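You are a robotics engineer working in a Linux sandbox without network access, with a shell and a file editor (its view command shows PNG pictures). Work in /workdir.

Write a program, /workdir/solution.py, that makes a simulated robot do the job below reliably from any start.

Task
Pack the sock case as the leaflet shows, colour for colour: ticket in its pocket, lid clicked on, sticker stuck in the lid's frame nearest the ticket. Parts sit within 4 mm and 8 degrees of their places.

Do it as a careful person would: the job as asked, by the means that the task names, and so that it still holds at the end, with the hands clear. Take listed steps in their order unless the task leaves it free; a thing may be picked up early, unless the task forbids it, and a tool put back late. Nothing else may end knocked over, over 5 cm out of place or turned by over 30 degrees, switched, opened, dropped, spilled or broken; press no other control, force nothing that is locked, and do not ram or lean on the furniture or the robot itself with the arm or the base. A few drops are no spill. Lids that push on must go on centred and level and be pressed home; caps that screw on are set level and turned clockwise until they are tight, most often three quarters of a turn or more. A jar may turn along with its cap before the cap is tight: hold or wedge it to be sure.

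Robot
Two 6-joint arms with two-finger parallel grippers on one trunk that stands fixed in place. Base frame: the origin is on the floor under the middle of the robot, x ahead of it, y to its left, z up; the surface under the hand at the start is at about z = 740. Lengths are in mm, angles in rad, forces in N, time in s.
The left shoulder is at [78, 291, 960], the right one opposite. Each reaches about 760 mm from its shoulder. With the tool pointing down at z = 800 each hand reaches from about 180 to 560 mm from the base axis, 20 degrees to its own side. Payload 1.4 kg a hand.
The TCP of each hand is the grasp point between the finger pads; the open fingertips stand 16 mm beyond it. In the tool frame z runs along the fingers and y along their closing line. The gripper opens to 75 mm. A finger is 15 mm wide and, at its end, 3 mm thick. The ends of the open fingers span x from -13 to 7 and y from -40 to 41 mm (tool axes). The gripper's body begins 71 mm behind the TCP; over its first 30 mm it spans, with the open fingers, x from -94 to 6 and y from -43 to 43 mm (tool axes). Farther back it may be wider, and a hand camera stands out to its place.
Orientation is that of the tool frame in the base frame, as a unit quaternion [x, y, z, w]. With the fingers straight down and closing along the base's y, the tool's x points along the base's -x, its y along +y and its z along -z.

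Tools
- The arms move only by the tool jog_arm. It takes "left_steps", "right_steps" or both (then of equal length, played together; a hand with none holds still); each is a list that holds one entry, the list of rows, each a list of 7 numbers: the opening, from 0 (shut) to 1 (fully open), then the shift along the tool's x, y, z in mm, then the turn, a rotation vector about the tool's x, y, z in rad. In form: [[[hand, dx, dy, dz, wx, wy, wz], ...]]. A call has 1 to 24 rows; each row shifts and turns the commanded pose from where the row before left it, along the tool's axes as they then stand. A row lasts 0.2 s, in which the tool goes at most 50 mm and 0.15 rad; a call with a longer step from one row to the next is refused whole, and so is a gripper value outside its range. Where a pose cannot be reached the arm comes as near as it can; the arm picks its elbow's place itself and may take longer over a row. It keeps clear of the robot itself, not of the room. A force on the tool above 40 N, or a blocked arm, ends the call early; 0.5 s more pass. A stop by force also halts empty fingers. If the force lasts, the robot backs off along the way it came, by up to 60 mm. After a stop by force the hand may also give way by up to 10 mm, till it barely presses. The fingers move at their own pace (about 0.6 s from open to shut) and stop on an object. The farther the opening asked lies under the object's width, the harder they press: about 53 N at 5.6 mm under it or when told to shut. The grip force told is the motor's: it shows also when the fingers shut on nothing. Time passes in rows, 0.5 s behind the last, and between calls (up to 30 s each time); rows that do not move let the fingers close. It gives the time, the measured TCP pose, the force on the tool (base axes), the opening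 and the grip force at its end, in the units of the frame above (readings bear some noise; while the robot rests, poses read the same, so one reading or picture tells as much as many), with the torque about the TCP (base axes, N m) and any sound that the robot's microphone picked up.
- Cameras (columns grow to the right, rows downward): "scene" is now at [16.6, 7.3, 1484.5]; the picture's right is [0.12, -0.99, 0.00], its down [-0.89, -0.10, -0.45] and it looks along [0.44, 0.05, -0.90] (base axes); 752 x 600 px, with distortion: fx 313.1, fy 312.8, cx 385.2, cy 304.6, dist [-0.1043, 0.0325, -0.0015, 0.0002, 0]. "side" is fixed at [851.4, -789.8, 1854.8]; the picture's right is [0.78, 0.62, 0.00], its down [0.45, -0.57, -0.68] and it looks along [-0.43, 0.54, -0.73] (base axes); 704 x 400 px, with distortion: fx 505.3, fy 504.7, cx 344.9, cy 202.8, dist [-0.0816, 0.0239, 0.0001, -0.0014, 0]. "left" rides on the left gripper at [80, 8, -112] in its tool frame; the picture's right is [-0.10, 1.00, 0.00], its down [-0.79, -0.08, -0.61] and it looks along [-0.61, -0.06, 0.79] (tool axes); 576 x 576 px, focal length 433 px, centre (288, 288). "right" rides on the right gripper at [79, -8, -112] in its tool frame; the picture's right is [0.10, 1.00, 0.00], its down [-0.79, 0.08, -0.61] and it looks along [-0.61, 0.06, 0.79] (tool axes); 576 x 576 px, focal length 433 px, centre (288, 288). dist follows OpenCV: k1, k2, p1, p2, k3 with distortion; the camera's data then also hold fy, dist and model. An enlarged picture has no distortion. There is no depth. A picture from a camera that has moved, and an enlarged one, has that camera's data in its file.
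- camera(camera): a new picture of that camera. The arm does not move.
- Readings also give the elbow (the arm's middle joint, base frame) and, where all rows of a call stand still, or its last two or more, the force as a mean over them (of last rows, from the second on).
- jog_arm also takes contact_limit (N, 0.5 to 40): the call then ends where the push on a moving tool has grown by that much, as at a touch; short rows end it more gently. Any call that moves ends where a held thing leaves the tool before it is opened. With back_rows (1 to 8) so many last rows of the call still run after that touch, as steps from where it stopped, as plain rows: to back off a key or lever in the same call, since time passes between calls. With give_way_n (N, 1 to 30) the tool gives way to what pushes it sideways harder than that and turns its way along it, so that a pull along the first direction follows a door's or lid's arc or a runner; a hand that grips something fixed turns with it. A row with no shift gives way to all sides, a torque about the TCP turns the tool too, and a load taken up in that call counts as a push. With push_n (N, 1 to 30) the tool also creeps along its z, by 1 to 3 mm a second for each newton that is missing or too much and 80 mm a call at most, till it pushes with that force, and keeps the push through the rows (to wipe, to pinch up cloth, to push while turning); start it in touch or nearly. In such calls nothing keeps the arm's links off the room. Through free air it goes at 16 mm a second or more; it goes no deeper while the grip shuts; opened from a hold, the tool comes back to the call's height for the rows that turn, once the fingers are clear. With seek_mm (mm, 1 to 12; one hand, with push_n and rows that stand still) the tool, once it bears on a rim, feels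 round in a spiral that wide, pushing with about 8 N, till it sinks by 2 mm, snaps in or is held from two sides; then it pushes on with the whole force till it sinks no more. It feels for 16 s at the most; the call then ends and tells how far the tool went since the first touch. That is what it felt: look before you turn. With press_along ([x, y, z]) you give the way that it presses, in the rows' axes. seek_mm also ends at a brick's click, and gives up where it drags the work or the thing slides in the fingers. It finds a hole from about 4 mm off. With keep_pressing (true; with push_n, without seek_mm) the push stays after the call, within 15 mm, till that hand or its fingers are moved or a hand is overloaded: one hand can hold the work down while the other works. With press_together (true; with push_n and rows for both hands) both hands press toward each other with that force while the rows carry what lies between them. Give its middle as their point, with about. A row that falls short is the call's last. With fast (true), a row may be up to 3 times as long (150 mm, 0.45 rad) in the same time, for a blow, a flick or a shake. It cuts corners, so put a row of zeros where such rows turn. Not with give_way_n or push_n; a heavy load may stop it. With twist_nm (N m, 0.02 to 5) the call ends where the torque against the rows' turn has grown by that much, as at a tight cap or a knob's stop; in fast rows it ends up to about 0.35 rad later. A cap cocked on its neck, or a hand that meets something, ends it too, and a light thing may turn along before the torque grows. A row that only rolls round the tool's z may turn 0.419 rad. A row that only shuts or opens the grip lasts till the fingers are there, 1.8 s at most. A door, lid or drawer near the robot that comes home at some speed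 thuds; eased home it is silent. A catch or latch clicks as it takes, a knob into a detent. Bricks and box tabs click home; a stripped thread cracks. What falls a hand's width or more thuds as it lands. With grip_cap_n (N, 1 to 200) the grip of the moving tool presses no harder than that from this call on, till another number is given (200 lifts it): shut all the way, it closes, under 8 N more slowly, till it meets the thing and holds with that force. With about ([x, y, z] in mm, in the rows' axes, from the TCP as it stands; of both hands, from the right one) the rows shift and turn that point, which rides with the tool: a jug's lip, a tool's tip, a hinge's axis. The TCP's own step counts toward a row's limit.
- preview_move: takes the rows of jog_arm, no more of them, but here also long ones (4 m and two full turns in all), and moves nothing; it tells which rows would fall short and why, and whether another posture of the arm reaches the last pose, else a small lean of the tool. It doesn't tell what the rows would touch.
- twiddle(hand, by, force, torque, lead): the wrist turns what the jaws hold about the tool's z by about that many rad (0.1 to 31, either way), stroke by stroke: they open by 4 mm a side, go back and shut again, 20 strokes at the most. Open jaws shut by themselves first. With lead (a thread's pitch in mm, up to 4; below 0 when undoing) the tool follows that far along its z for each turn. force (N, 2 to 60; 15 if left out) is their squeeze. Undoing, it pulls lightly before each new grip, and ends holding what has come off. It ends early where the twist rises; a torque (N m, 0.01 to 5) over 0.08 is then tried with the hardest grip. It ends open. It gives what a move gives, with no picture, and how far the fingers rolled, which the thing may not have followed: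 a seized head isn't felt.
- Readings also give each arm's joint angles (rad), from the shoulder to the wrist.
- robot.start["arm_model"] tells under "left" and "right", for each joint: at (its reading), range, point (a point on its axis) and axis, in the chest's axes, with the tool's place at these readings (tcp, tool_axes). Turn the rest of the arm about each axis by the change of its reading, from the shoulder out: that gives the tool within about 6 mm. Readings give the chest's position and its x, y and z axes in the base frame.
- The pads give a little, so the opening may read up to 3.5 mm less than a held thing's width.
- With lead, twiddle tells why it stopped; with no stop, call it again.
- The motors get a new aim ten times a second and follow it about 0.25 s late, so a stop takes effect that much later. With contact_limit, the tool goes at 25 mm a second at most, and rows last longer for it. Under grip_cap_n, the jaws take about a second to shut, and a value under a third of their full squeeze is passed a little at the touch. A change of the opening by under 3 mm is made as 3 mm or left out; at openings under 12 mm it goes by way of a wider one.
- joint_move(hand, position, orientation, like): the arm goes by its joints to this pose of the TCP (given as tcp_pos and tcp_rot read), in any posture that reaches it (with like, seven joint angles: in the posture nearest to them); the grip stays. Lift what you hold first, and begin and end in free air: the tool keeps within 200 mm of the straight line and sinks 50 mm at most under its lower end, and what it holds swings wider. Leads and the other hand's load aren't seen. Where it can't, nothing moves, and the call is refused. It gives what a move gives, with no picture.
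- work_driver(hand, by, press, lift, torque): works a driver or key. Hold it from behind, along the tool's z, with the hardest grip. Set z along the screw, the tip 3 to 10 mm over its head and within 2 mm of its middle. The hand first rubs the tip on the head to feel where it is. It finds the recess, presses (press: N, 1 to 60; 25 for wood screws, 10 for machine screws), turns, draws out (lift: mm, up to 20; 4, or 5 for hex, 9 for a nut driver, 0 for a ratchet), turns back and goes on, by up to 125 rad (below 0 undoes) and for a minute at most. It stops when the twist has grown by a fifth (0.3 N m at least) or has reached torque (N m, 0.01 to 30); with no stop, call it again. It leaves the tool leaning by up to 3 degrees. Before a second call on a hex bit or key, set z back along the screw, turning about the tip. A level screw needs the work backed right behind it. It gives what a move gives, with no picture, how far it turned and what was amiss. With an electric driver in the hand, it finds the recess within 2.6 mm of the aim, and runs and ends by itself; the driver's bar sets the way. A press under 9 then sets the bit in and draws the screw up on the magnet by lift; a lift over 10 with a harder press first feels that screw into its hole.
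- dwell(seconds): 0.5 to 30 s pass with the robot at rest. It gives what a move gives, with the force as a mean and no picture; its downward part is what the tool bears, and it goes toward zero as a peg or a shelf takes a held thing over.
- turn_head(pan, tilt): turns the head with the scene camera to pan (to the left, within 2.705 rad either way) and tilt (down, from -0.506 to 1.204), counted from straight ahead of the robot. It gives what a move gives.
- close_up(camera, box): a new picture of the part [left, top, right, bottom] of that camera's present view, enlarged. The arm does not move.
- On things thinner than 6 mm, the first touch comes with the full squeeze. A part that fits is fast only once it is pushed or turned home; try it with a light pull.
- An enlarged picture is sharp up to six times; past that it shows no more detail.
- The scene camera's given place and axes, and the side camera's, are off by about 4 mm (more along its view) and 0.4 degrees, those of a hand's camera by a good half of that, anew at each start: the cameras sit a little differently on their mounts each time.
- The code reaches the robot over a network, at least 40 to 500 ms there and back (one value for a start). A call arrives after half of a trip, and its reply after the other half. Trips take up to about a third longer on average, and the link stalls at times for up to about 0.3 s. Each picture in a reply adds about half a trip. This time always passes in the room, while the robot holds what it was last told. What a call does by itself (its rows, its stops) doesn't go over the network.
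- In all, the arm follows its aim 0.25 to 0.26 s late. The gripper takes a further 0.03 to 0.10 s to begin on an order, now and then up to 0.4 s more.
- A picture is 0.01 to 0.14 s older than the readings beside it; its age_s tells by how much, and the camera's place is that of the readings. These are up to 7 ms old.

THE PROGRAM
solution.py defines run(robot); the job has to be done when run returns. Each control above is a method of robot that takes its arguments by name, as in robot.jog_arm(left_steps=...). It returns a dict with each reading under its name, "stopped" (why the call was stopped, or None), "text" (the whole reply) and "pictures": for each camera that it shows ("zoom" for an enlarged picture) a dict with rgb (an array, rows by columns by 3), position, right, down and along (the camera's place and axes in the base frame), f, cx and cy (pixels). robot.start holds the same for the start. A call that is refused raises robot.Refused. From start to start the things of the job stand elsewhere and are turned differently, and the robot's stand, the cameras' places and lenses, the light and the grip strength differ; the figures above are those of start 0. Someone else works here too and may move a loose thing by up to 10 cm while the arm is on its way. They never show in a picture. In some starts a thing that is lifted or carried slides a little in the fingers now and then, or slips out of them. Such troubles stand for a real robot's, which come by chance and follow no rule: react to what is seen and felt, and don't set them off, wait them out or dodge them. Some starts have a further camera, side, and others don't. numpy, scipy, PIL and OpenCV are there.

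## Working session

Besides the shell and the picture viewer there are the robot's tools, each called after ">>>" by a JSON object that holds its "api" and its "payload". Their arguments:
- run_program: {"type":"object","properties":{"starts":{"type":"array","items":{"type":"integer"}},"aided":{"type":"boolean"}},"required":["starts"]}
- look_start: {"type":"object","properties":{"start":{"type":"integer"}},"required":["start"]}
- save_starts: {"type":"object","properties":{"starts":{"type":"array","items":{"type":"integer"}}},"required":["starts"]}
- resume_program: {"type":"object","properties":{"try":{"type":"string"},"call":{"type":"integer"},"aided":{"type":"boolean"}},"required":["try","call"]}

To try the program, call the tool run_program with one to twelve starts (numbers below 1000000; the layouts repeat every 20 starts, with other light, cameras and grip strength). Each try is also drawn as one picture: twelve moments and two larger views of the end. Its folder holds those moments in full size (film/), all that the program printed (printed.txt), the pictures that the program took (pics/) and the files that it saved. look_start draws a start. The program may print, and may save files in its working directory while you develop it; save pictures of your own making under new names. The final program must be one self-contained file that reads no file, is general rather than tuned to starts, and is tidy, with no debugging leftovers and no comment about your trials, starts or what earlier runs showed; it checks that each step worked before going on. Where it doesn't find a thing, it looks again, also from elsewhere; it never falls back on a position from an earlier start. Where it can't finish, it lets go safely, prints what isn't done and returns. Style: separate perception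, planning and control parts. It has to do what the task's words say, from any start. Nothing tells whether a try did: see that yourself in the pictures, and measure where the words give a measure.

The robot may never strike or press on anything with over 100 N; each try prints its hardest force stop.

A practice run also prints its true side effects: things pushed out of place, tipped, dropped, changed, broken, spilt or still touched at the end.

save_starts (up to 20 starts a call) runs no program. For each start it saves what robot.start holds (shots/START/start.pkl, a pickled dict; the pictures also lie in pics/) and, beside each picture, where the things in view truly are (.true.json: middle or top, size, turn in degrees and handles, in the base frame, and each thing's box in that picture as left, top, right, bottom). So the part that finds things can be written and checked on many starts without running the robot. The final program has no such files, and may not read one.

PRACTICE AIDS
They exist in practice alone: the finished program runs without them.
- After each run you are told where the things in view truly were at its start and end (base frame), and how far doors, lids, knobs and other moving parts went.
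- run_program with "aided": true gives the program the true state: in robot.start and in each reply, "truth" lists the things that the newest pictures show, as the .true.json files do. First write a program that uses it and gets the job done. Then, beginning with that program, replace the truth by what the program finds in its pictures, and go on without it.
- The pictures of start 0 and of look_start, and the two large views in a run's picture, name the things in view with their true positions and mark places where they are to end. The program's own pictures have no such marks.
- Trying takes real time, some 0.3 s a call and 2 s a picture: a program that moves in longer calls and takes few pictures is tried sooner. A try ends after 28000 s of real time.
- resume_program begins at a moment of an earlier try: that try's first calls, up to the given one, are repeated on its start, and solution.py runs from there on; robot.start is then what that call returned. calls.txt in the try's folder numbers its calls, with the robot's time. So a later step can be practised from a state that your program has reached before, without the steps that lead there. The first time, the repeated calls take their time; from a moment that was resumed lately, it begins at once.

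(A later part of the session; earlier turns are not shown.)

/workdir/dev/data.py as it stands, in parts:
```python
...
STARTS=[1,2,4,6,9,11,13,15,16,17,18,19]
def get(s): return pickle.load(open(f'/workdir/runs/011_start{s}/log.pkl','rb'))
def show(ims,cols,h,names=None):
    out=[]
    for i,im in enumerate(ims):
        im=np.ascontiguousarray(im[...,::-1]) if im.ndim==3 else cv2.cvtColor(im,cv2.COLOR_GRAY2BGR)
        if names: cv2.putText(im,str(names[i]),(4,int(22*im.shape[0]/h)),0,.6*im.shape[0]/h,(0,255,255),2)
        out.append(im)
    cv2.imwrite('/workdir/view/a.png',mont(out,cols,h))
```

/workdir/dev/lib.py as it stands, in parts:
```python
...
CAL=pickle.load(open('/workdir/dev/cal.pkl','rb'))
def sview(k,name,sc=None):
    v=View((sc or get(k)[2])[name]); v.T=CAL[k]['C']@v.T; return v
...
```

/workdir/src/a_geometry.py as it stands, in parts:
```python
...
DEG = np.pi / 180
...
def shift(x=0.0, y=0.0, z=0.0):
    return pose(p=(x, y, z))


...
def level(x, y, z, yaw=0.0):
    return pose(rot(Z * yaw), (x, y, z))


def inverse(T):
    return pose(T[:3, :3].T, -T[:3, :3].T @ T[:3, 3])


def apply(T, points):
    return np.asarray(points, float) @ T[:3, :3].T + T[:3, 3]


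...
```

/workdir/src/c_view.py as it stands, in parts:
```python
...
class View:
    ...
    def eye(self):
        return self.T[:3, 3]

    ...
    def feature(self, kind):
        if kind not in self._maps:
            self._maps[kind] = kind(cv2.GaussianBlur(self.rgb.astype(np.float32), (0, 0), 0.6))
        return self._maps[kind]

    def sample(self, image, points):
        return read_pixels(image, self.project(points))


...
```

```bash
cd /workdir && cat src/k_job.py; cat dev/lib.py dev/mont.py dev/data.py; cat runs/012_start0/printed.txt
```

```text
# =============================================================================================
# The job
# =============================================================================================

TRAVEL_HEIGHT = 895.0
LONG_PLACES = [level(x, 0, CASE_FLOOR) for x in (29, -29)]
SHORT_PLACES = [level(0, y, CASE_FLOOR, np.pi / 2) for y in (58, 0, -58)]


def dump(name, view, *pairs):  #D
    im = view.rgb.copy()  #D
    for shape, T in pairs:  #D
        P, uv, n = project_edges(view, shape.seen_from(view, T), T); ok = view.shows(uv)  #D
        off = edge_offsets(view.feature(shape.feature), uv, n, 3, shape.contrast)  #D
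        for u, o, s in zip(uv, off, ok):  #D
            if np.abs(u).max() < 3000: cv2.circle(im, (int((u[0]-.5)*16), int((u[1]-.5)*16)), 12, (0,0,255) if not s else (0,255,0) if abs(o) < 1 else (255,0,0), -1, cv2.LINE_AA, 4)  #D
    dump.n = getattr(dump, "n", 0) + 1  #D
    cv2.imwrite("d%03d_%s.png" % (dump.n, name), im[..., ::-1])  #D
    import pickle; maps, view._maps = view._maps, {}  #D
    pickle.dump((view.__dict__, [T for _, T in pairs]), open("d%03d_%s.pkl" % (dump.n, name), "wb")); view._maps = maps  #D
def xyt(T): return np.round(np.r_[T[:3, 3], rotvec(T[:3, :3]) / DEG], 1)  #D
np.set_printoptions(suppress=True, precision=2, linewidth=170)  #D


class Bench:
    """The robot with what it knows of the things before it."""

    def __init__(self, robot):
        self.left, self.right = Arm(robot, "left"), Arm(robot, "right")
        self.scene = SceneCamera(robot)
        self.case = self.rack = self.lid = None
        self.racked = LONG_DIVIDERS + SHORT_DIVIDERS

    def park(self, arm):
        side = np.sign(arm.kinematics.base[1])
        place = shift(270, side * 490, 980) @ tool(side * 25 * DEG)
        if np.abs(difference(arm.pose, place)[:3]).max() > 40:
            arm.travel(place, TRAVEL_HEIGHT)

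    def obstacles(self):
        return [Obstacle(self.case, CASE_FLANGE, CASE_RIM)]

    def find_case(self):
        wide = self.scene.look(level(450, 0, MAT), (330, 560))
        rough = locate(wide, CASE, level(480, 0, MAT), spread(90, 100, yaw=12), draws=40000, first=10)
        view = self.scene.look(rough.T, (135, 150))
        fit = refine([view], CASE, rough.T, spread(5, 5, 6, 0.5, 0.5, 2), reaches=(12, 8, 5, 3, 2, 2))
        if fit.share < 0.6:
            raise Trouble("the case isn't found")
        self.case, correction = corrected_eye(view, fit.T)
        self.scene.correction = correction @ self.scene.correction
        print("case", xyt(self.case), fit.share)  #D

    def track_case(self):
        view = self.scene.look(self.case, (135, 150))
        fit = locate(view, CASE, self.case, spread(5, 5, yaw=2), draws=1500)
        print("case", xyt(fit.T), round(fit.share, 2))  #D
        self.case = fit.T
        return view

    def find_rack(self):
        shape = rack_shape(self.racked)
        if self.rack is None:
            wide = self.scene.look(level(450, -250, MAT), (300, 330))
            self.rack = locate(wide, shape, level(300, -300, MAT), spread(70, 100, yaw=10), draws=30000, first=8).T
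        view = self.scene.look(self.rack, (100, 140))
        fit = locate(view, shape, self.rack, spread(3, 3, yaw=1), draws=1000)
        print("rack", xyt(fit.T), round(fit.share, 2))  #D
        self.rack = fit.T

    def calibrate(self, arm):
        """Learns the arm's errors from views of the case, and its camera's from its fingers."""
        centre = apply(self.case, (0, 0, 30))
        toward = np.arctan2(*(centre - arm.kinematics.base)[1::-1])
        square = heading(self.case)
        across = square - np.sign(arm.kinematics.base[1]) * np.pi / 2
        sights = []
        for yaw, distance in ((toward, 330), (square, 280), (across, 300), (toward, 240)):
            T = plan_view(arm, centre, yaw, distance, self.obstacles())
            if T is None:
                continue
            arm.travel(T, TRAVEL_HEIGHT)
            view = arm.look()
            fit = locate(view, CASE, self.case, arm.doubt(self.case[:3, 3]),
                         draws=4000 if sights else 20000, first=14 if sights else 25, keep=6)
            print("  cal", xyt(T)[:3], round(fit.share, 2), fit.count, np.round(difference(self.case, fit.T) * [1, 1, 1, 57, 57, 57], 1))  #D
            dump("cal", view, (CASE, fit.T))  #D
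            if fit.share < 0.5:
                continue
            eye = self.case @ inverse(fit.T) @ view.T
            B = carry(arm.pose[:3, 3] - fit.T[:3, 3])
            sights.append((arm.q, eye, 4 * B @ fit.cov @ B.T, view))
            arm.calibration.learn(arm.q, eye @ inverse(arm.mount), sights[-1][2])
        if len(sights) < 2:
            raise Trouble(f"the {arm.side} hand's camera doesn't show the case")
        for *_, view in sights:
            view.T, view.mask = arm.given_mount, np.zeros_like(view.mask)
        fingers = refine([sight[3] for sight in sights], finger_shape(arm.gap), np.eye(4),
                         spread(3, 3, 3), reaches=(16, 12, 8, 5, 3, 2, 2))
        print("  fingers", xyt(fingers.T)[:3], round(fingers.share, 2))  #D
        arm.mount = inverse(fingers.T) @ arm.given_mount
        arm.calibration = Calibration(arm.kinematics)
        for q, eye, cov, _ in sights:
            arm.calibration.learn(q, eye @ inverse(arm.mount), cov)
        print("  offsets", arm.calibration.offsets / DEG)  #D


def see_held(arm, view, card, held):
    """Where the card lies in the hand, measured round where it was last known to lie."""
    T = arm.pose @ held
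    fit = locate(view, card.held, T, spread(0.25, 3, 3, roll=2, pitch=0.2, yaw=0.15, axes=T), draws=1500, first=8)
    print("   held", round(fit.share, 2), fit.count, xyt(inverse(T) @ fit.T), fit.doubt((0, 0, 0)))  #D
    return fit


def take_card(bench, arm, card, grasp):
    """Takes a card out of the rack; returns its pose in the hand."""
    source = bench.rack @ shift(card.slot, 0, RACK_FLOOR)
    arm.grip(20)
    arm.travel(raised(source @ grasp, 35), TRAVEL_HEIGHT)
    view = arm.look()
    fit = locate(view, card.racked, source, np.hstack([spread(2.5, 2.5, 0.7, 0.3, 0.3, 0.6)]), draws=1500)
    print("   racked", round(fit.share, 2), fit.count, xyt(inverse(source) @ fit.T))  #D
    dump("racked", view, (card.racked, fit.T))  #D
    source = fit.T
    arm.move(source @ grasp, step=10)
    arm.settle(source @ grasp, (0.8, 2, 1.5, 1.5, 0.6, 0.5), axes=source)
    hand = arm.pose
    arm.grip(0)
    print("   gap", arm.gap, xyt(inverse(source) @ arm.pose @ inverse(grasp)))  #D
    off = difference(np.eye(4), inverse(source @ grasp @ inverse(grasp)) @ hand @ inverse(grasp))
    held = inverse(displaced(np.eye(4), off * (0, 1, 1, 1, 0, 0)) @ grasp)
    arm.move(raised(arm.pose, 30), step=8)
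    return held


def insert_divider(bench, card, target):
    source = bench.rack @ shift(card.slot, 0, RACK_FLOOR)
    good, arm, (grasp, place) = plan_divider([bench.right], card, source, bench.case @ target, bench.obstacles())
    print(card.name, "merit", good, xyt(grasp))  #D
    held = take_card(bench, arm, card, grasp)
    place = inverse(bench.case) @ place
    end = np.sign(grasp[1, 3])
    corner = shift(0, end * card.length / 2, 0)
    play = (CASE_INNER[1] if card.length > 200 else CASE_INNER[0]) - card.length / 2
    case = bench.case

    def hand(gap, height, tilt):
        """The hand's pose with the near lower corner that far from the wall and over the rim."""
        at = shift(0, end * (play - gap), CASE_RIM - CASE_FLOOR + height)
        return case @ place @ at @ corner @ turn(-X * end * tilt * DEG) @ inverse(corner) @ inverse(held)

    tilt = 14 / card.length / DEG
    arm.travel(hand(2.5, 12, tilt), TRAVEL_HEIGHT)
    for height in (5,):
        view = arm.look()
        fit = see_held(arm, view, card, held)
        held = inverse(arm.pose) @ fit.T
        view.cover(apply(fit.T, card.corners()))
        seen = locate(view, CASE, case, spread(3, 3, 1.5, 0.5, 0.5, 1), draws=1500)
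        print("   case", round(seen.share, 2), seen.count, xyt(inverse(case) @ seen.T), seen.doubt(apply(place @ corner, (0, 0, 45))))  #D
        case = seen.T
        view.mask[:] = 0; cover_gripper(view, arm.pose, arm.gap); dump("hover", view, (CASE, case), (card.held, fit.T))  #D
        arm.move(hand(2.5, height, tilt), step=5)
        arm.settle(hand(2.5, height, tilt), (0.7, 0.8, 1.5, 0.7, 0.7, 0.3), (held @ corner)[:3, 3], case @ place)
    arm.move(hand(2.5, -5, tilt), step=4, free=False)
    arm.settle(hand(2.5, -5, tilt), (1, 1.2, 1.5, 1, 1, 0.3), (held @ corner)[:3, 3], case @ place, tries=3)
    bench.scene.look(bench.case, (135, 150))  #D
    arm.move(hand(-1, -6, tilt), hand(-1.5, -8, 0), step=3, free=False)
    print("   level", xyt(inverse(case @ place) @ arm.pose @ held))  #D
    bench.scene.look(bench.case, (135, 150))  #D
    arm.move(hand(0, -41, 0), step=5, free=False)
    print("   down", xyt(inverse(case @ place) @ arm.pose @ held), arm.force)  #D
    arm.grip(16)
    arm.move(raised(arm.pose, 45), step=12)
    return arm


def run(robot):
    bench = Bench(robot)
    bench.park(bench.left)
    bench.park(bench.right)
    bench.find_case()
    bench.calibrate(bench.right)
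    bench.park(bench.right)
    for card, target in zip(LONG_DIVIDERS + SHORT_DIVIDERS, LONG_PLACES + SHORT_PLACES):
        bench.find_rack()
        arm = insert_divider(bench, card, target)
        bench.racked.remove(card)
        bench.park(arm)
        bench.track_case()
import glob,pickle,time,sys
exec(''.join(open(f).read() for f in sorted(glob.glob('/workdir/src/*.py'))))
from data import *
np.set_printoptions(suppress=True,precision=2,linewidth=170)
def overlay(view,shape,T,k=1,im=None):
    im=cv2.resize(view.rgb,None,fx=k,fy=k,interpolation=cv2.INTER_CUBIC) if im is None else im
    P,uv,n=project_edges(view,shape.seen_from(view,T),T); ok=view.shows(uv)
    off=edge_offsets(view.feature(shape.feature),uv,n,3,shape.contrast)
    for u,o,s in zip(uv,off,ok):
        if np.abs(u).max()<3000: cv2.circle(im,(int((u[0]*k-.5)*16),int((u[1]*k-.5)*16)),20,(0,0,255) if not s else (0,255,0) if abs(o)<1 else (255,0,0),-1,cv2.LINE_AA,4)
    return im
def xyt(T): return np.r_[T[:3,3],np.degrees(rotvec(T[:3,:3]))]
CAL=pickle.load(open('/workdir/dev/cal.pkl','rb'))
def sview(k,name,sc=None):
    v=View((sc or get(k)[2])[name]); v.T=CAL[k]['C']@v.T; return v
def planim(v,T,x0,x1,y0,y1,z,res=.25,gamma=.7,grid=10):
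    xs=np.arange(x1,x0,-res)-res/2; ys=np.arange(y1,y0,-res)-res/2
    P=np.stack([*np.meshgrid(xs,ys,indexing='ij'),np.full((len(xs),len(ys)),z)],-1)
    im=(255*(v.sample(v.rgb,apply(T,P))/255.)**gamma).astype(np.uint8)
    for x in np.arange(np.ceil(x0/grid)*grid,x1,grid):
        r=int((x1-x)/res); cv2.line(im,(0,r),(8,r),(0,255,255)); cv2.putText(im,'%d'%x,(9,r+4),0,.35,(0,255,255))
        for y in np.arange(np.ceil(y0/grid)*grid,y1,grid): cv2.circle(im,(int((y1-y)/res),r),1,(0,255,255),-1)
    for y in np.arange(np.ceil(y0/grid/2)*grid*2,y1,grid*2): cv2.putText(im,'%d'%y,(int((y1-y)/res)-10,10),0,.35,(0,255,255))
    return im
import sys,cv2,numpy as np,glob
def mont(ims,cols,h=None):
    h=h or ims[0].shape[0]
    ims=[cv2.resize(i,(int(i.shape[1]*h/i.shape[0]),h),interpolation=cv2.INTER_AREA if h<i.shape[0] else cv2.INTER_CUBIC) for i in ims]
    R=[np.hstack(ims[i:i+cols]) for i in range(0,len(ims),cols)]; w=max(r.shape[1] for r in R)
    return np.vstack([np.pad(r,((0,0),(0,w-r.shape[1]),(0,0))) for r in R])
if __name__=='__main__':
    d,cols,h=sys.argv[1],int(sys.argv[2]),int(sys.argv[3]); ims=[]
    d=glob.glob(f'/workdir/runs/{d}*')[0]
    for n in sys.argv[4:]:
        f=(glob.glob(f'{d}/pics/{int(n):03d}_*.png') if n.isdigit() else glob.glob(f'{d}/{n}'))[0]; im=cv2.imread(f); cv2.putText(im,n,(4,18),0,.6,(0,255,255),2); ims.append(im)
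    cv2.imwrite('/workdir/view/a.png',mont(ims,cols,h))
import pickle,glob,cv2,numpy as np
from mont import mont
STARTS=[1,2,4,6,9,11,13,15,16,17,18,19]
def get(s): return pickle.load(open(f'/workdir/runs/011_start{s}/log.pkl','rb'))
def show(ims,cols,h,names=None):
    out=[]
    for i,im in enumerate(ims):
        im=np.ascontiguousarray(im[...,::-1]) if im.ndim==3 else cv2.cvtColor(im,cv2.COLOR_GRAY2BGR)
        if names: cv2.putText(im,str(names[i]),(4,int(22*im.shape[0]/h)),0,.6*im.shape[0]/h,(0,255,255),2)
        out.append(im)
    cv2.imwrite('/workdir/view/a.png',mont(out,cols,h))
case [457.1  -5.6 749.    0.    0.    0.3] 0.9312977099236641
  cal [361.5 -65.8 934.2] 0.87 181 [ 7.4 16.  19.2  3.4 -3.7 -2.1]
  cal [376.5   2.5 895.9] 0.87 182 [-1.8  3.2 -1.8  0.3 -0.4  0.2]
  cal [449.  -99.1 911.3] 0.81 177 [ 2.5 -3.3  1.5  0.5 -0.7 -0.1]
  cal [387.3 -46.7 895.9] 0.86 180 [-0.5  1.7  0.8  0.  -0.1  0.1]
  fingers [ 1.4  0.  -1.2] 0.88
  offsets [-0.63  0.89  0.54  3.46  0.25 -2.8 ]
rack [ 284.7 -304.6  749.     0.     0.     0.3] 0.8
long divider merit 1.0 [   0.   -84.    39.  -124.7  124.7    5.4]
   racked 0.77 77 [-8.7 -4.8 -0.1  0.1  0.   0.3]
     settle 1 [ 0.   0.6 -0.4  0.2  0.  -0. ]
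   gap 1.3 [ 1.1 -1.1  0.7 -0.3 -0.3  0. ]
   held 1.0 46 [-0.  -0.2 -0.7  0.3  0.1  0. ] [0.2  1.17 2.5 ]
   case 0.81 129 [-1.2 -1.  -2.8  0.3 -0.  -0.1] [0.28 0.1  0.31]
     settle 3 [ 0.2  0.   1.2  0.1 -0.   0. ]
     settle 0 [-0.  -0.5 -0.6 -0.2  0.   0. ]
   level [ 0.1  0.5 36.9  1.  -0.2  0.1]
   down [-1.   0.3  4.   0.5  0.1  0.1] [-0.3 -1.1  2.8]
case [457.2  -5.9 749.    0.    0.    0.2] 0.92
rack [ 285.2 -304.7  749.     0.     0.     0.6] 0.8
long divider merit 1.0 [   0.   -84.    39.  -124.7  124.7    5.4]
   racked 0.83 82 [-9.2 -3.7 -0.   0.   0.   0.3]
     settle 3 [ 0.7 -0.2  0.4 -0.2 -0.3 -0.3]
   gap 1.0 [-0.3  0.3 -0.2  0.1  0.1  0.1]
   held 1.0 46 [-0.  -0.9 -0.1  0.3 -0.   0. ] [0.19 1.15 2.48]
   case 0.83 152 [-2.7 -0.1 -1.8  0.3 -0.1 -0.2] [0.22 0.08 0.19]
     settle 1 [-0.2 -0.2 -0.9 -0.2  0.1 -0.2]
     settle 0 [-0.1 -0.5 -0.9  0.  -0.1  0. ]
   level [ 1.8  0.4 39.2  0.8 -0.7  0.1]
   down [ 0.2  0.8  5.9  0.3 -0.2  0.1] [ 0.7 -0.6  2.3]
case [457.2  -6.  749.    0.    0.    0.2] 0.98
rack [ 285.4 -304.8  749.     0.     0.     0.9] 0.8
short divider merit 1.0 [  0.   54.5  39.  122.  122.  -10.7]
   racked 0.76 67 [-7.7 -0.5  0.   0.   0.   0.1]
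     settle 1 [-0.   0.7  0.   0.2  0.1 -0. ]
   gap 1.3 [ 1.4 -0.5  0.3 -0.1 -0.1  0.1]
   held 0.47 21 [-0.1 -1.7 -0.4  0.1 -0.   0.1] [1.51 0.2  2.39]
   case 0.78 90 [ 0.7 -1.  -0.3  0.2 -0.1 -0. ] [0.27 0.4  0.58]
     settle 1 [ 0.3  0.  -0.3  0.1 -0.1 -0. ]
     settle 1 [-0.3 -0.3  0.7 -0.  -0.  -0. ]
   level [ 1.9  2.3 38.5 -0.6 -0.2 -0.2]
   down [ 0.5  2.1  5.4 -0.2  0.1 -0.1] [-1.1  0.5  2. ]
case [457.1  -6.  749.    0.    0.    0.2] 0.98
rack [ 287.  -305.2  749.     0.     0.     0.5] 0.7
short divider merit 1.0 [   0.   -54.5   39.  -122.   122.    10.7]
   racked 0.77 68 [-9.  -2.1 -0.   0.  -0.   0.4]
     settle 5 [-0.8  1.7 -0.2 -0.1 -0.1  0.3]
   gap 1.3 [ 0.6 -1.7  0.   0.1  0.1 -0.3]
   held 0.49 22 [ 0.   0.  -0.7  0.4  0.   0. ] [1.57 0.19 2.41]
   case 0.94 157 [-1.  -1.  -1.2 -0.3 -0.1 -0.2] [0.07 0.24 0.17]
     settle 3 [-0.2 -0.2  0.8 -0.3  0.  -0. ]
     settle 0 [-0.7  1.1 -1.4  0.1 -0.1  0.1]
   level [-2.5 -0.1 40.5  1.1  0.4 -0.1]
   down [-0.3 -0.3  5.7  0.4  0.2 -0.1] [-0.4  0.6  3. ]
case [457.1  -5.9 749.    0.    0.    0.2] 0.98
rack [ 287.8 -305.3  749.     0.     0.     0.7] 0.74
short divider merit 1.0 [  0.   54.5  39.  124.7 124.7  -5.4]
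   racked 0.67 43 [-7.7 -4.9  0.1  0.   0.1  0.4]
     settle 0 [ 0.6  0.1 -0.5 -0.1 -0.3 -0.2]
   gap 1.3 [-0.8 -0.1  0.2  0.   0.3  0.2]
   held 0.59 29 [ 0.   2.  -0.6 -0.8  0.  -0. ] [1.35 0.19 2.43]
   case 0.92 144 [-2.8 -0.6 -1.7 -0.5  0.1  0.1] [0.11 0.22 0.38]
     settle 0 [-0.5  0.5 -0.7  0.3  0.1  0. ]
     settle 2 [ 0.8  0.5  0.6 -0.   0.2  0.2]
   level [ 2.7  0.3 38.5 -0.9 -0.5 -0.1]
   down [ 3.8 -1.9 14.5 -0.9 -0.6 -0. ] [0.3 0.9 7.4]
case [457.1  -5.9 749.    0.    0.    0.3] 0.97
```

```bash
cd /workdir && ls runs/012_start0 runs/012_start0/pics | head -120; tail -30 runs/012_start0/calls.txt | cut -c1-200
```

```text
runs/012_start0:
calls.txt
d001_cal.pkl
d001_cal.png
d002_cal.pkl
d002_cal.png
d003_cal.pkl
d003_cal.png
d004_cal.pkl
d004_cal.png
d005_racked.pkl
d005_racked.png
d006_hover.pkl
d006_hover.png
d007_racked.pkl
d007_racked.png
d008_hover.pkl
d008_hover.png
d009_racked.pkl
d009_racked.png
d010_hover.pkl
d010_hover.png
d011_racked.pkl
d011_racked.png
d012_hover.pkl
d012_hover.png
d013_racked.pkl
d013_racked.png
d014_hover.pkl
d014_hover.png
film
film.png
pics
printed.txt
solution.py

runs/012_start0/pics:
000_left.json
000_left.png
000_right.json
000_right.png
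000_scene.json
000_scene.png
000_side.json
000_side.png
004_zoom.json
004_zoom.png
005_zoom.json
005_zoom.png
008_right.json
008_right.png
010_right.json
010_right.png
014_right.json
014_right.png
016_right.json
016_right.png
020_zoom.json
020_zoom.png
021_zoom.json
021_zoom.png
025_right.json
025_right.png
033_right.json
033_right.png
040_zoom.json
040_zoom.png
043_zoom.json
043_zoom.png
051_zoom.json
051_zoom.png
052_zoom.json
052_zoom.png
057_right.json
057_right.png
067_right.json
067_right.png
072_zoom.json
072_zoom.png
075_zoom.json
075_zoom.png
081_zoom.json
081_zoom.png
082_zoom.json
082_zoom.png
088_right.json
088_right.png
095_right.json
095_right.png
101_zoom.json
101_zoom.png
103_zoom.json
103_zoom.png
111_zoom.json
111_zoom.png
112_zoom.json
112_zoom.png
116_right.json
116_right.png
128_right.json
128_right.png
135_zoom.json
135_zoom.png
138_zoom.json
138_zoom.png
145_zoom.json
145_zoom.png
146_zoom.json
146_zoom.png
150_right.json
150_right.png
157_right.json
157_right.png
163_zoom.json
163_zoom.png
165_zoom.json
165_zoom.png
171_zoom.json
171_zoom.png
109 233.4 s close_up
110 236.6 s jog_arm
111 238.3 s jog_arm
112 240.4 s jog_arm
113 246.1 s jog_arm
114 247.2 s jog_arm
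115 247.6 s close_up
116 248.5 s close_up
117 250.4 s jog_arm
118 256.1 s jog_arm
119 257.6 s jog_arm
120 258.0 s camera
121 260.5 s jog_arm
122 262.4 s jog_arm
123 264.5 s jog_arm
124 270.2 s jog_arm
125 272.5 s jog_arm
126 272.9 s camera
127 275.3 s jog_arm
128 277.2 s jog_arm
129 278.5 s jog_arm
130 279.8 s jog_arm
131 280.2 s close_up
132 283.7 s jog_arm
133 284.1 s close_up
134 287.1 s jog_arm
135 288.6 s jog_arm
136 290.7 s jog_arm
137 296.5 s jog_arm
138 296.9 s close_up
```

View /workdir/start0/pics/000_side.png

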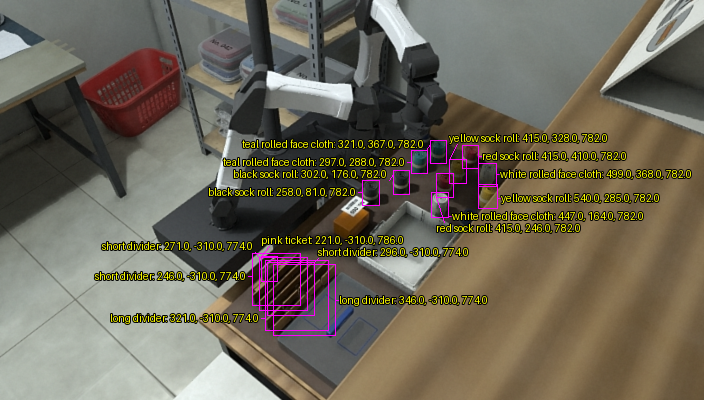

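```bash
cd /workdir && python3 dev/mont.py 012 3 480 'd014_hover.png' 163 165 171 135 138
```

```text
(no output)
```

View /workdir/view/a.png

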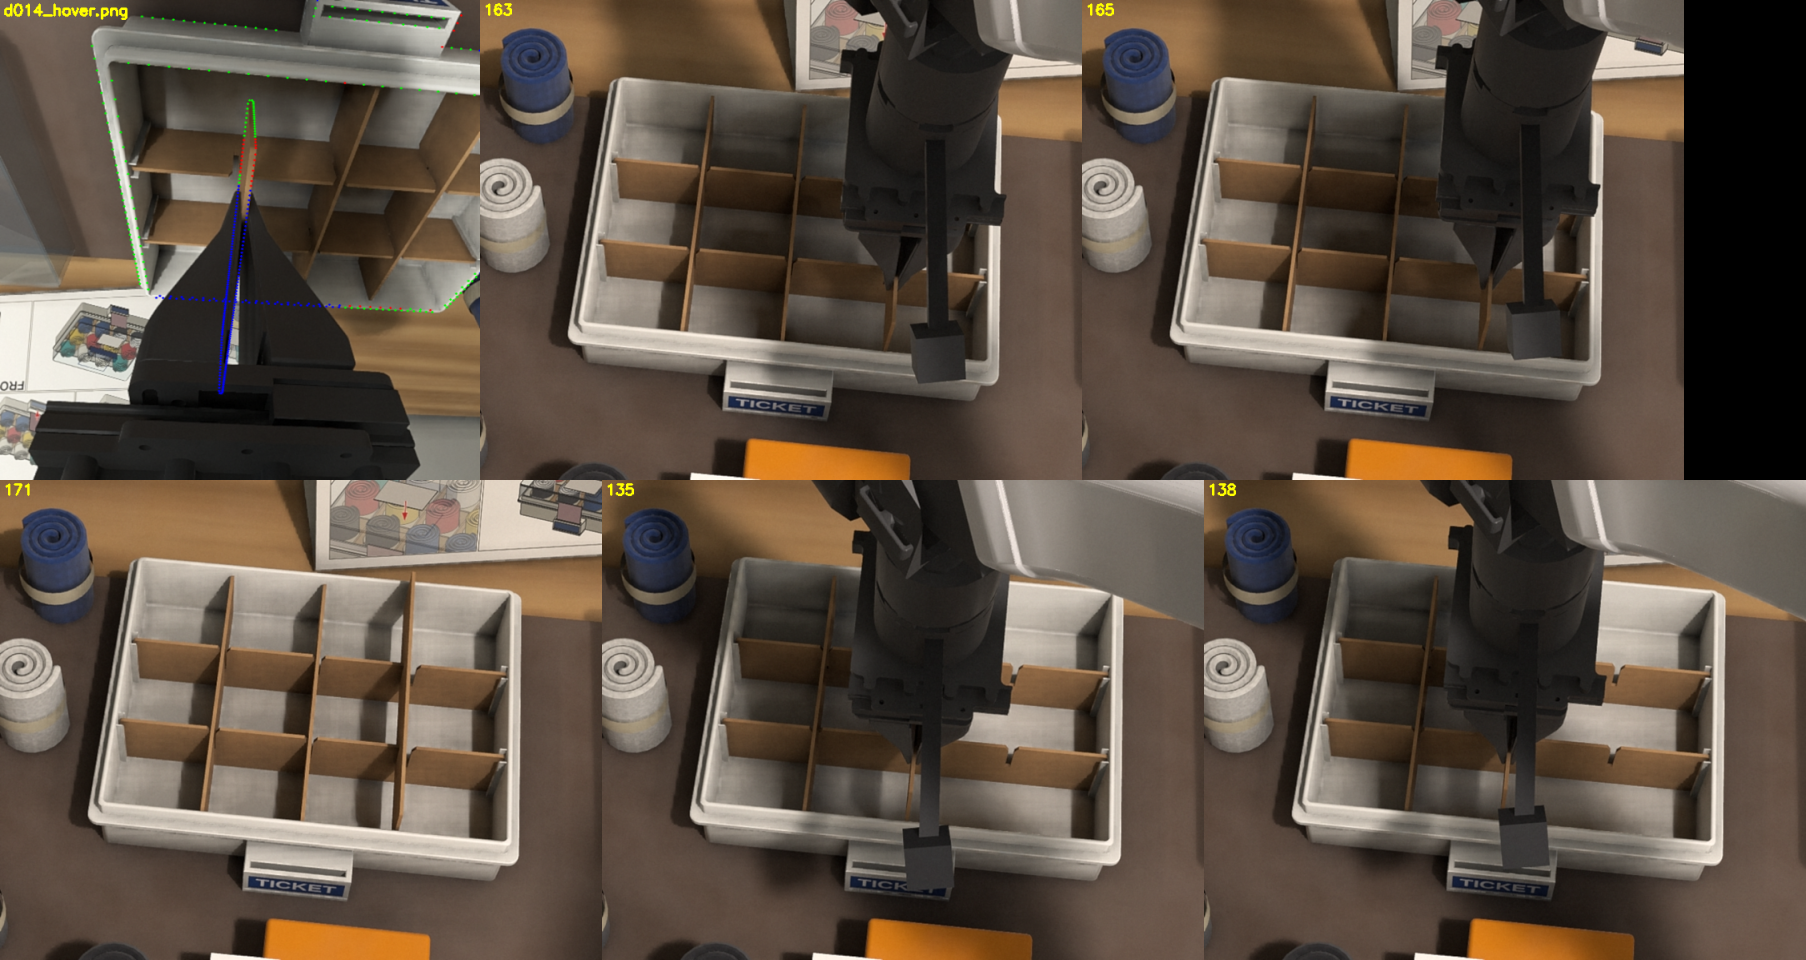

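```bash
cd /workdir/dev && python3 -c "
from lib import *
sc=get(16)[2]; sc2=get(1)[2]
show([sc['sticker']['rgb'],sc2['sticker']['rgb'],sc['leaflet']['rgb']],3,520)
"
```

```text
(no output)
```

View /workdir/view/a.png

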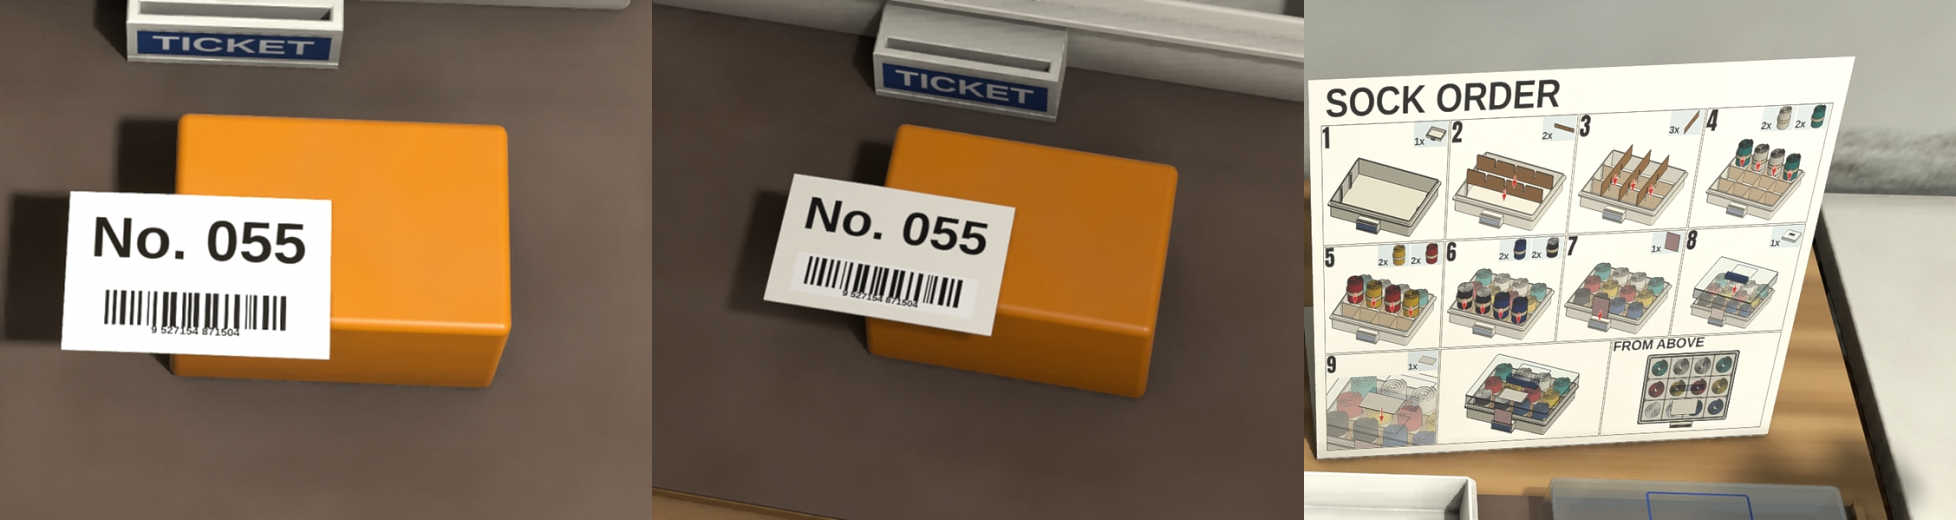

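```bash
cd /workdir/dev && python3 -c "
from lib import *
s,d,sc,log=get(17)
print(type(log), len(log), [ (type(l), (l.keys() if isinstance(l,dict) else len(l))) for l in log[:1]], {k:v['rgb'].shape for k,v in sc.items()}, type(d))
print([ (t['name'],t['centre'],t['size'],t['yaw']) for t in s['truth']][-10:] if 'truth' in s else s.keys())
ims=[sc['rolls']['rgb'],get(1)[2]['rolls']['rgb']]
show(ims,2,760)
"
```

```text
<class 'list'> 10 [(<class 'dict'>, dict_keys(['side', 'q', 'r', 'pic']))] {'full': (600, 752, 3), 'wide': (599, 752, 3), 'case': (599, 752, 3), 'rolls': (599, 752, 3), 'rack': (599, 752, 3), 'lid': (599, 752, 3), 'sticker': (599, 752, 3), 'leaflet': (599, 752, 3)} <class 'numpy.ndarray'>
[('teal rolled face cloth', [270.0, 296.0, 782.0], [47.0, 47.0, 66.0], -90.0), ('white rolled face cloth', [443.0, 285.0, 782.0], [47.0, 47.0, 66.0], 7.0), ('white rolled face cloth', [486.0, 466.0, 782.0], [47.0, 47.0, 66.0], -157.0), ('teal rolled face cloth', [186.0, 358.0, 782.0], [47.0, 47.0, 66.0], 5.0), ('red sock roll', [354.0, 300.0, 782.0], [47.0, 47.0, 66.0], 8.0), ('yellow sock roll', [574.0, 357.0, 764.0], [47.0, 47.0, 66.0], 91.0), ('red sock roll', [191.0, 453.0, 782.0], [47.0, 47.0, 66.0], -1.0), ('yellow sock roll', [365.0, 378.0, 782.0], [47.0, 47.0, 66.0], -121.0), ('black sock roll', [514.0, 235.0, 782.0], [47.0, 47.0, 66.0], -143.0), ('black sock roll', [220.0, 200.0, 782.0], [47.0, 47.0, 66.0], 37.0)]
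```

View /workdir/view/a.png

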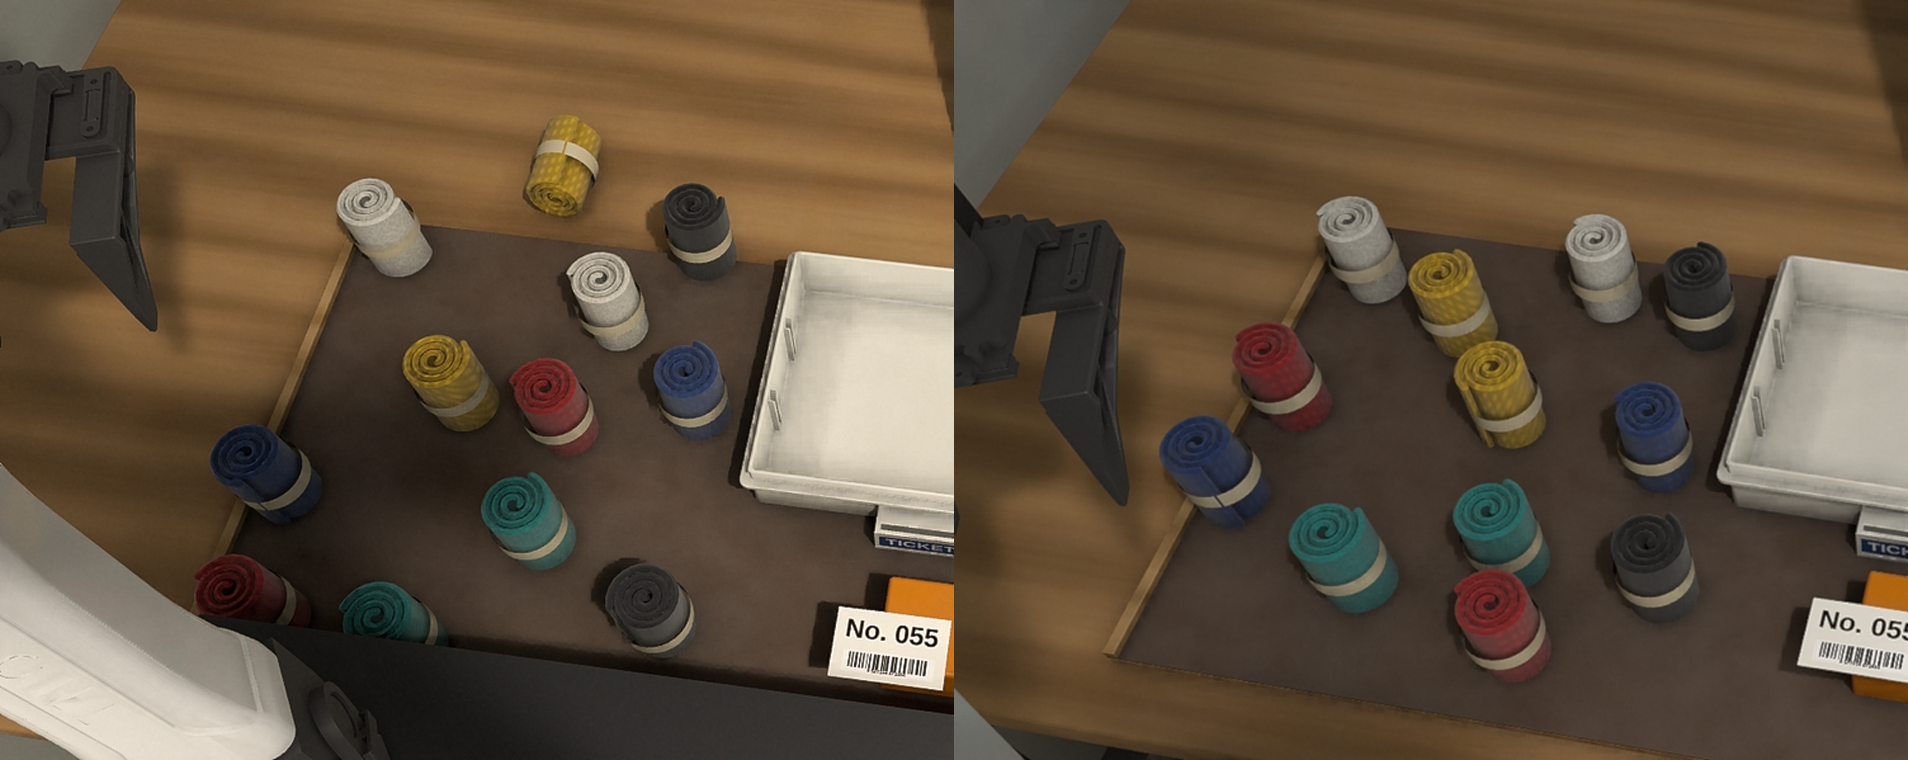

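```bash
cd /workdir/dev && cat > roll1.py <<'E'
from lib import *
acc=[];ims=[]
g=np.arange(-30,30,.2)+.1
G=np.stack([*np.meshgrid(g,g[::-1]),np.zeros((300,300))],-1)
for k in STARTS:
    s,d,sc,log=get(k); v=sview(k,'rolls',sc)
    case=CAL[k]['case'] if 'case' in CAL[k] else None
    for t in s['truth']:
        if 'roll' in t['name'] and t['centre'][2]>780 and t['centre'][0]>230 and t['centre'][1]>150:
            acc.append((k,v,t))
print(CAL[1].keys(),len(acc))
def hp(v,T):
    im=v.sample(v.feature(brightness),apply(T,G)); return im-cv2.GaussianBlur(im,(0,0),12),im
# align iteratively
R=np.hypot(G[...,0],G[...,1])
Ts=[level(t['centre'][0],t['centre'][1],815,t['yaw']*DEG) for k,v,t in acc]
# common per-start offset from truth: use dividers? just search
white=[i for i,(k,v,t) in enumerate(acc) if 'white' in t['name'] or 'yellow' in t['name'] or 'teal' in t['name']]
ref=None
for it in range(4):
    H=[hp(acc[i][1],Ts[i])[0] for i in white]
    ref=H[0] if it==0 else np.mean(H,0)
    for i,h in zip(white,H):
        m=cv2.matchTemplate(h,ref[70:230,70:230].astype(np.float32),cv2.TM_CCOEFF_NORMED); r,c=np.unravel_index(m.argmax(),m.shape)
        Ts[i]=Ts[i]@shift((c-70)*.2,-(r-70)*.2)
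# offsets in the roll frame average to the template's offset
off=np.array([(inverse(level(*acc[i][2]['centre'][:2],815,acc[i][2]['yaw']*DEG))@Ts[i])[:2,3] for i in white])
ks=sorted({acc[i][0] for i in white})
A=np.zeros((2*len(white),2+2*len(ks))); b=np.zeros(2*len(white))
for n,i in enumerate(white):
    Rz=Ts[i][:2,:2]; A[2*n:2*n+2,:2]=Rz; j=2+2*ks.index(acc[i][0]); A[2*n:2*n+2,j:j+2]=np.eye(2); b[2*n:2*n+2]=Ts[i][:2,3]-acc[i][2]['centre'][:2]
x=np.linalg.lstsq(A,b,rcond=None)[0]; print(x[:2],x[2:].reshape(-1,2).T,np.std(A@x-b))
Ts=[T@shift(-x[0],-x[1]) for T in Ts]
M=np.mean([hp(acc[i][1],Ts[i])[1] for i in white],0)
np.save('rolltop.npy',M)
im=((M-M.min())/(M.max()-M.min())*255).astype(np.uint8); im=cv2.cvtColor(cv2.resize(im,None,fx=2,fy=2),cv2.COLOR_GRAY2RGB)
for r in (10,22,23.5): cv2.circle(im,(300,300),int(r*10),(255,0,0),1)
cv2.drawMarker(im,(300,300),(255,0,0))
pol=cv2.warpPolar(M.astype(np.float32),(300,360),(149.5,149.5),150,cv2.WARP_POLAR_LINEAR)
for a in range(0,360,45):
    p=pol[(360-a)%360]; mins=[j*.1 for j in range(5,280) if p[j]==p[j-5:j+6].min() and p[j]<p[max(0,j-20):j+20].max()-.08]; print(a,np.round(mins,1))
s,d,sc,log=get(1)
show([im,log[-1]['pic']['rgb']],2,600)
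E
python3 roll1.py
```

```text
dict_keys(['case', 'C', 'right', 'left']) 95
[-4.16  1.18] [[-1.47 -3.53  1.75 -4.22 -7.14  8.18 -5.55  2.09  2.6  -3.09 -5.37 -3.32]
 [-4.92 -3.39 -3.9  -3.25 -3.35  0.44 -8.73  0.92  2.52  4.78 -8.17  6.75]] 0.5470949688392249
0 [ 6.3 11.9 17.5 25.1]
45 [ 7.1  7.2  7.3 12.8 12.9 13.  18.2 18.3]
90 [ 0.6  0.7  0.8  7.8  7.9  8.  13.4 13.5 13.6 21.7]
135 [ 1.2  1.3  1.4  8.5  8.6  8.7 13.9 14.  14.1 21.  21.1 21.2]
180 [ 2.2  2.3  2.4  9.   9.1  9.2 14.6 14.7 14.8 21.7]
225 [ 2.9  3.   3.1  9.7  9.8 15.  15.1 15.2 22.4 22.5 22.6]
270 [ 3.6  3.7  3.8 10.3 15.9]
315 [ 4.6  4.7  4.8 11.1 11.2 11.3 16.5 16.6 23.5 23.6 23.7]
```

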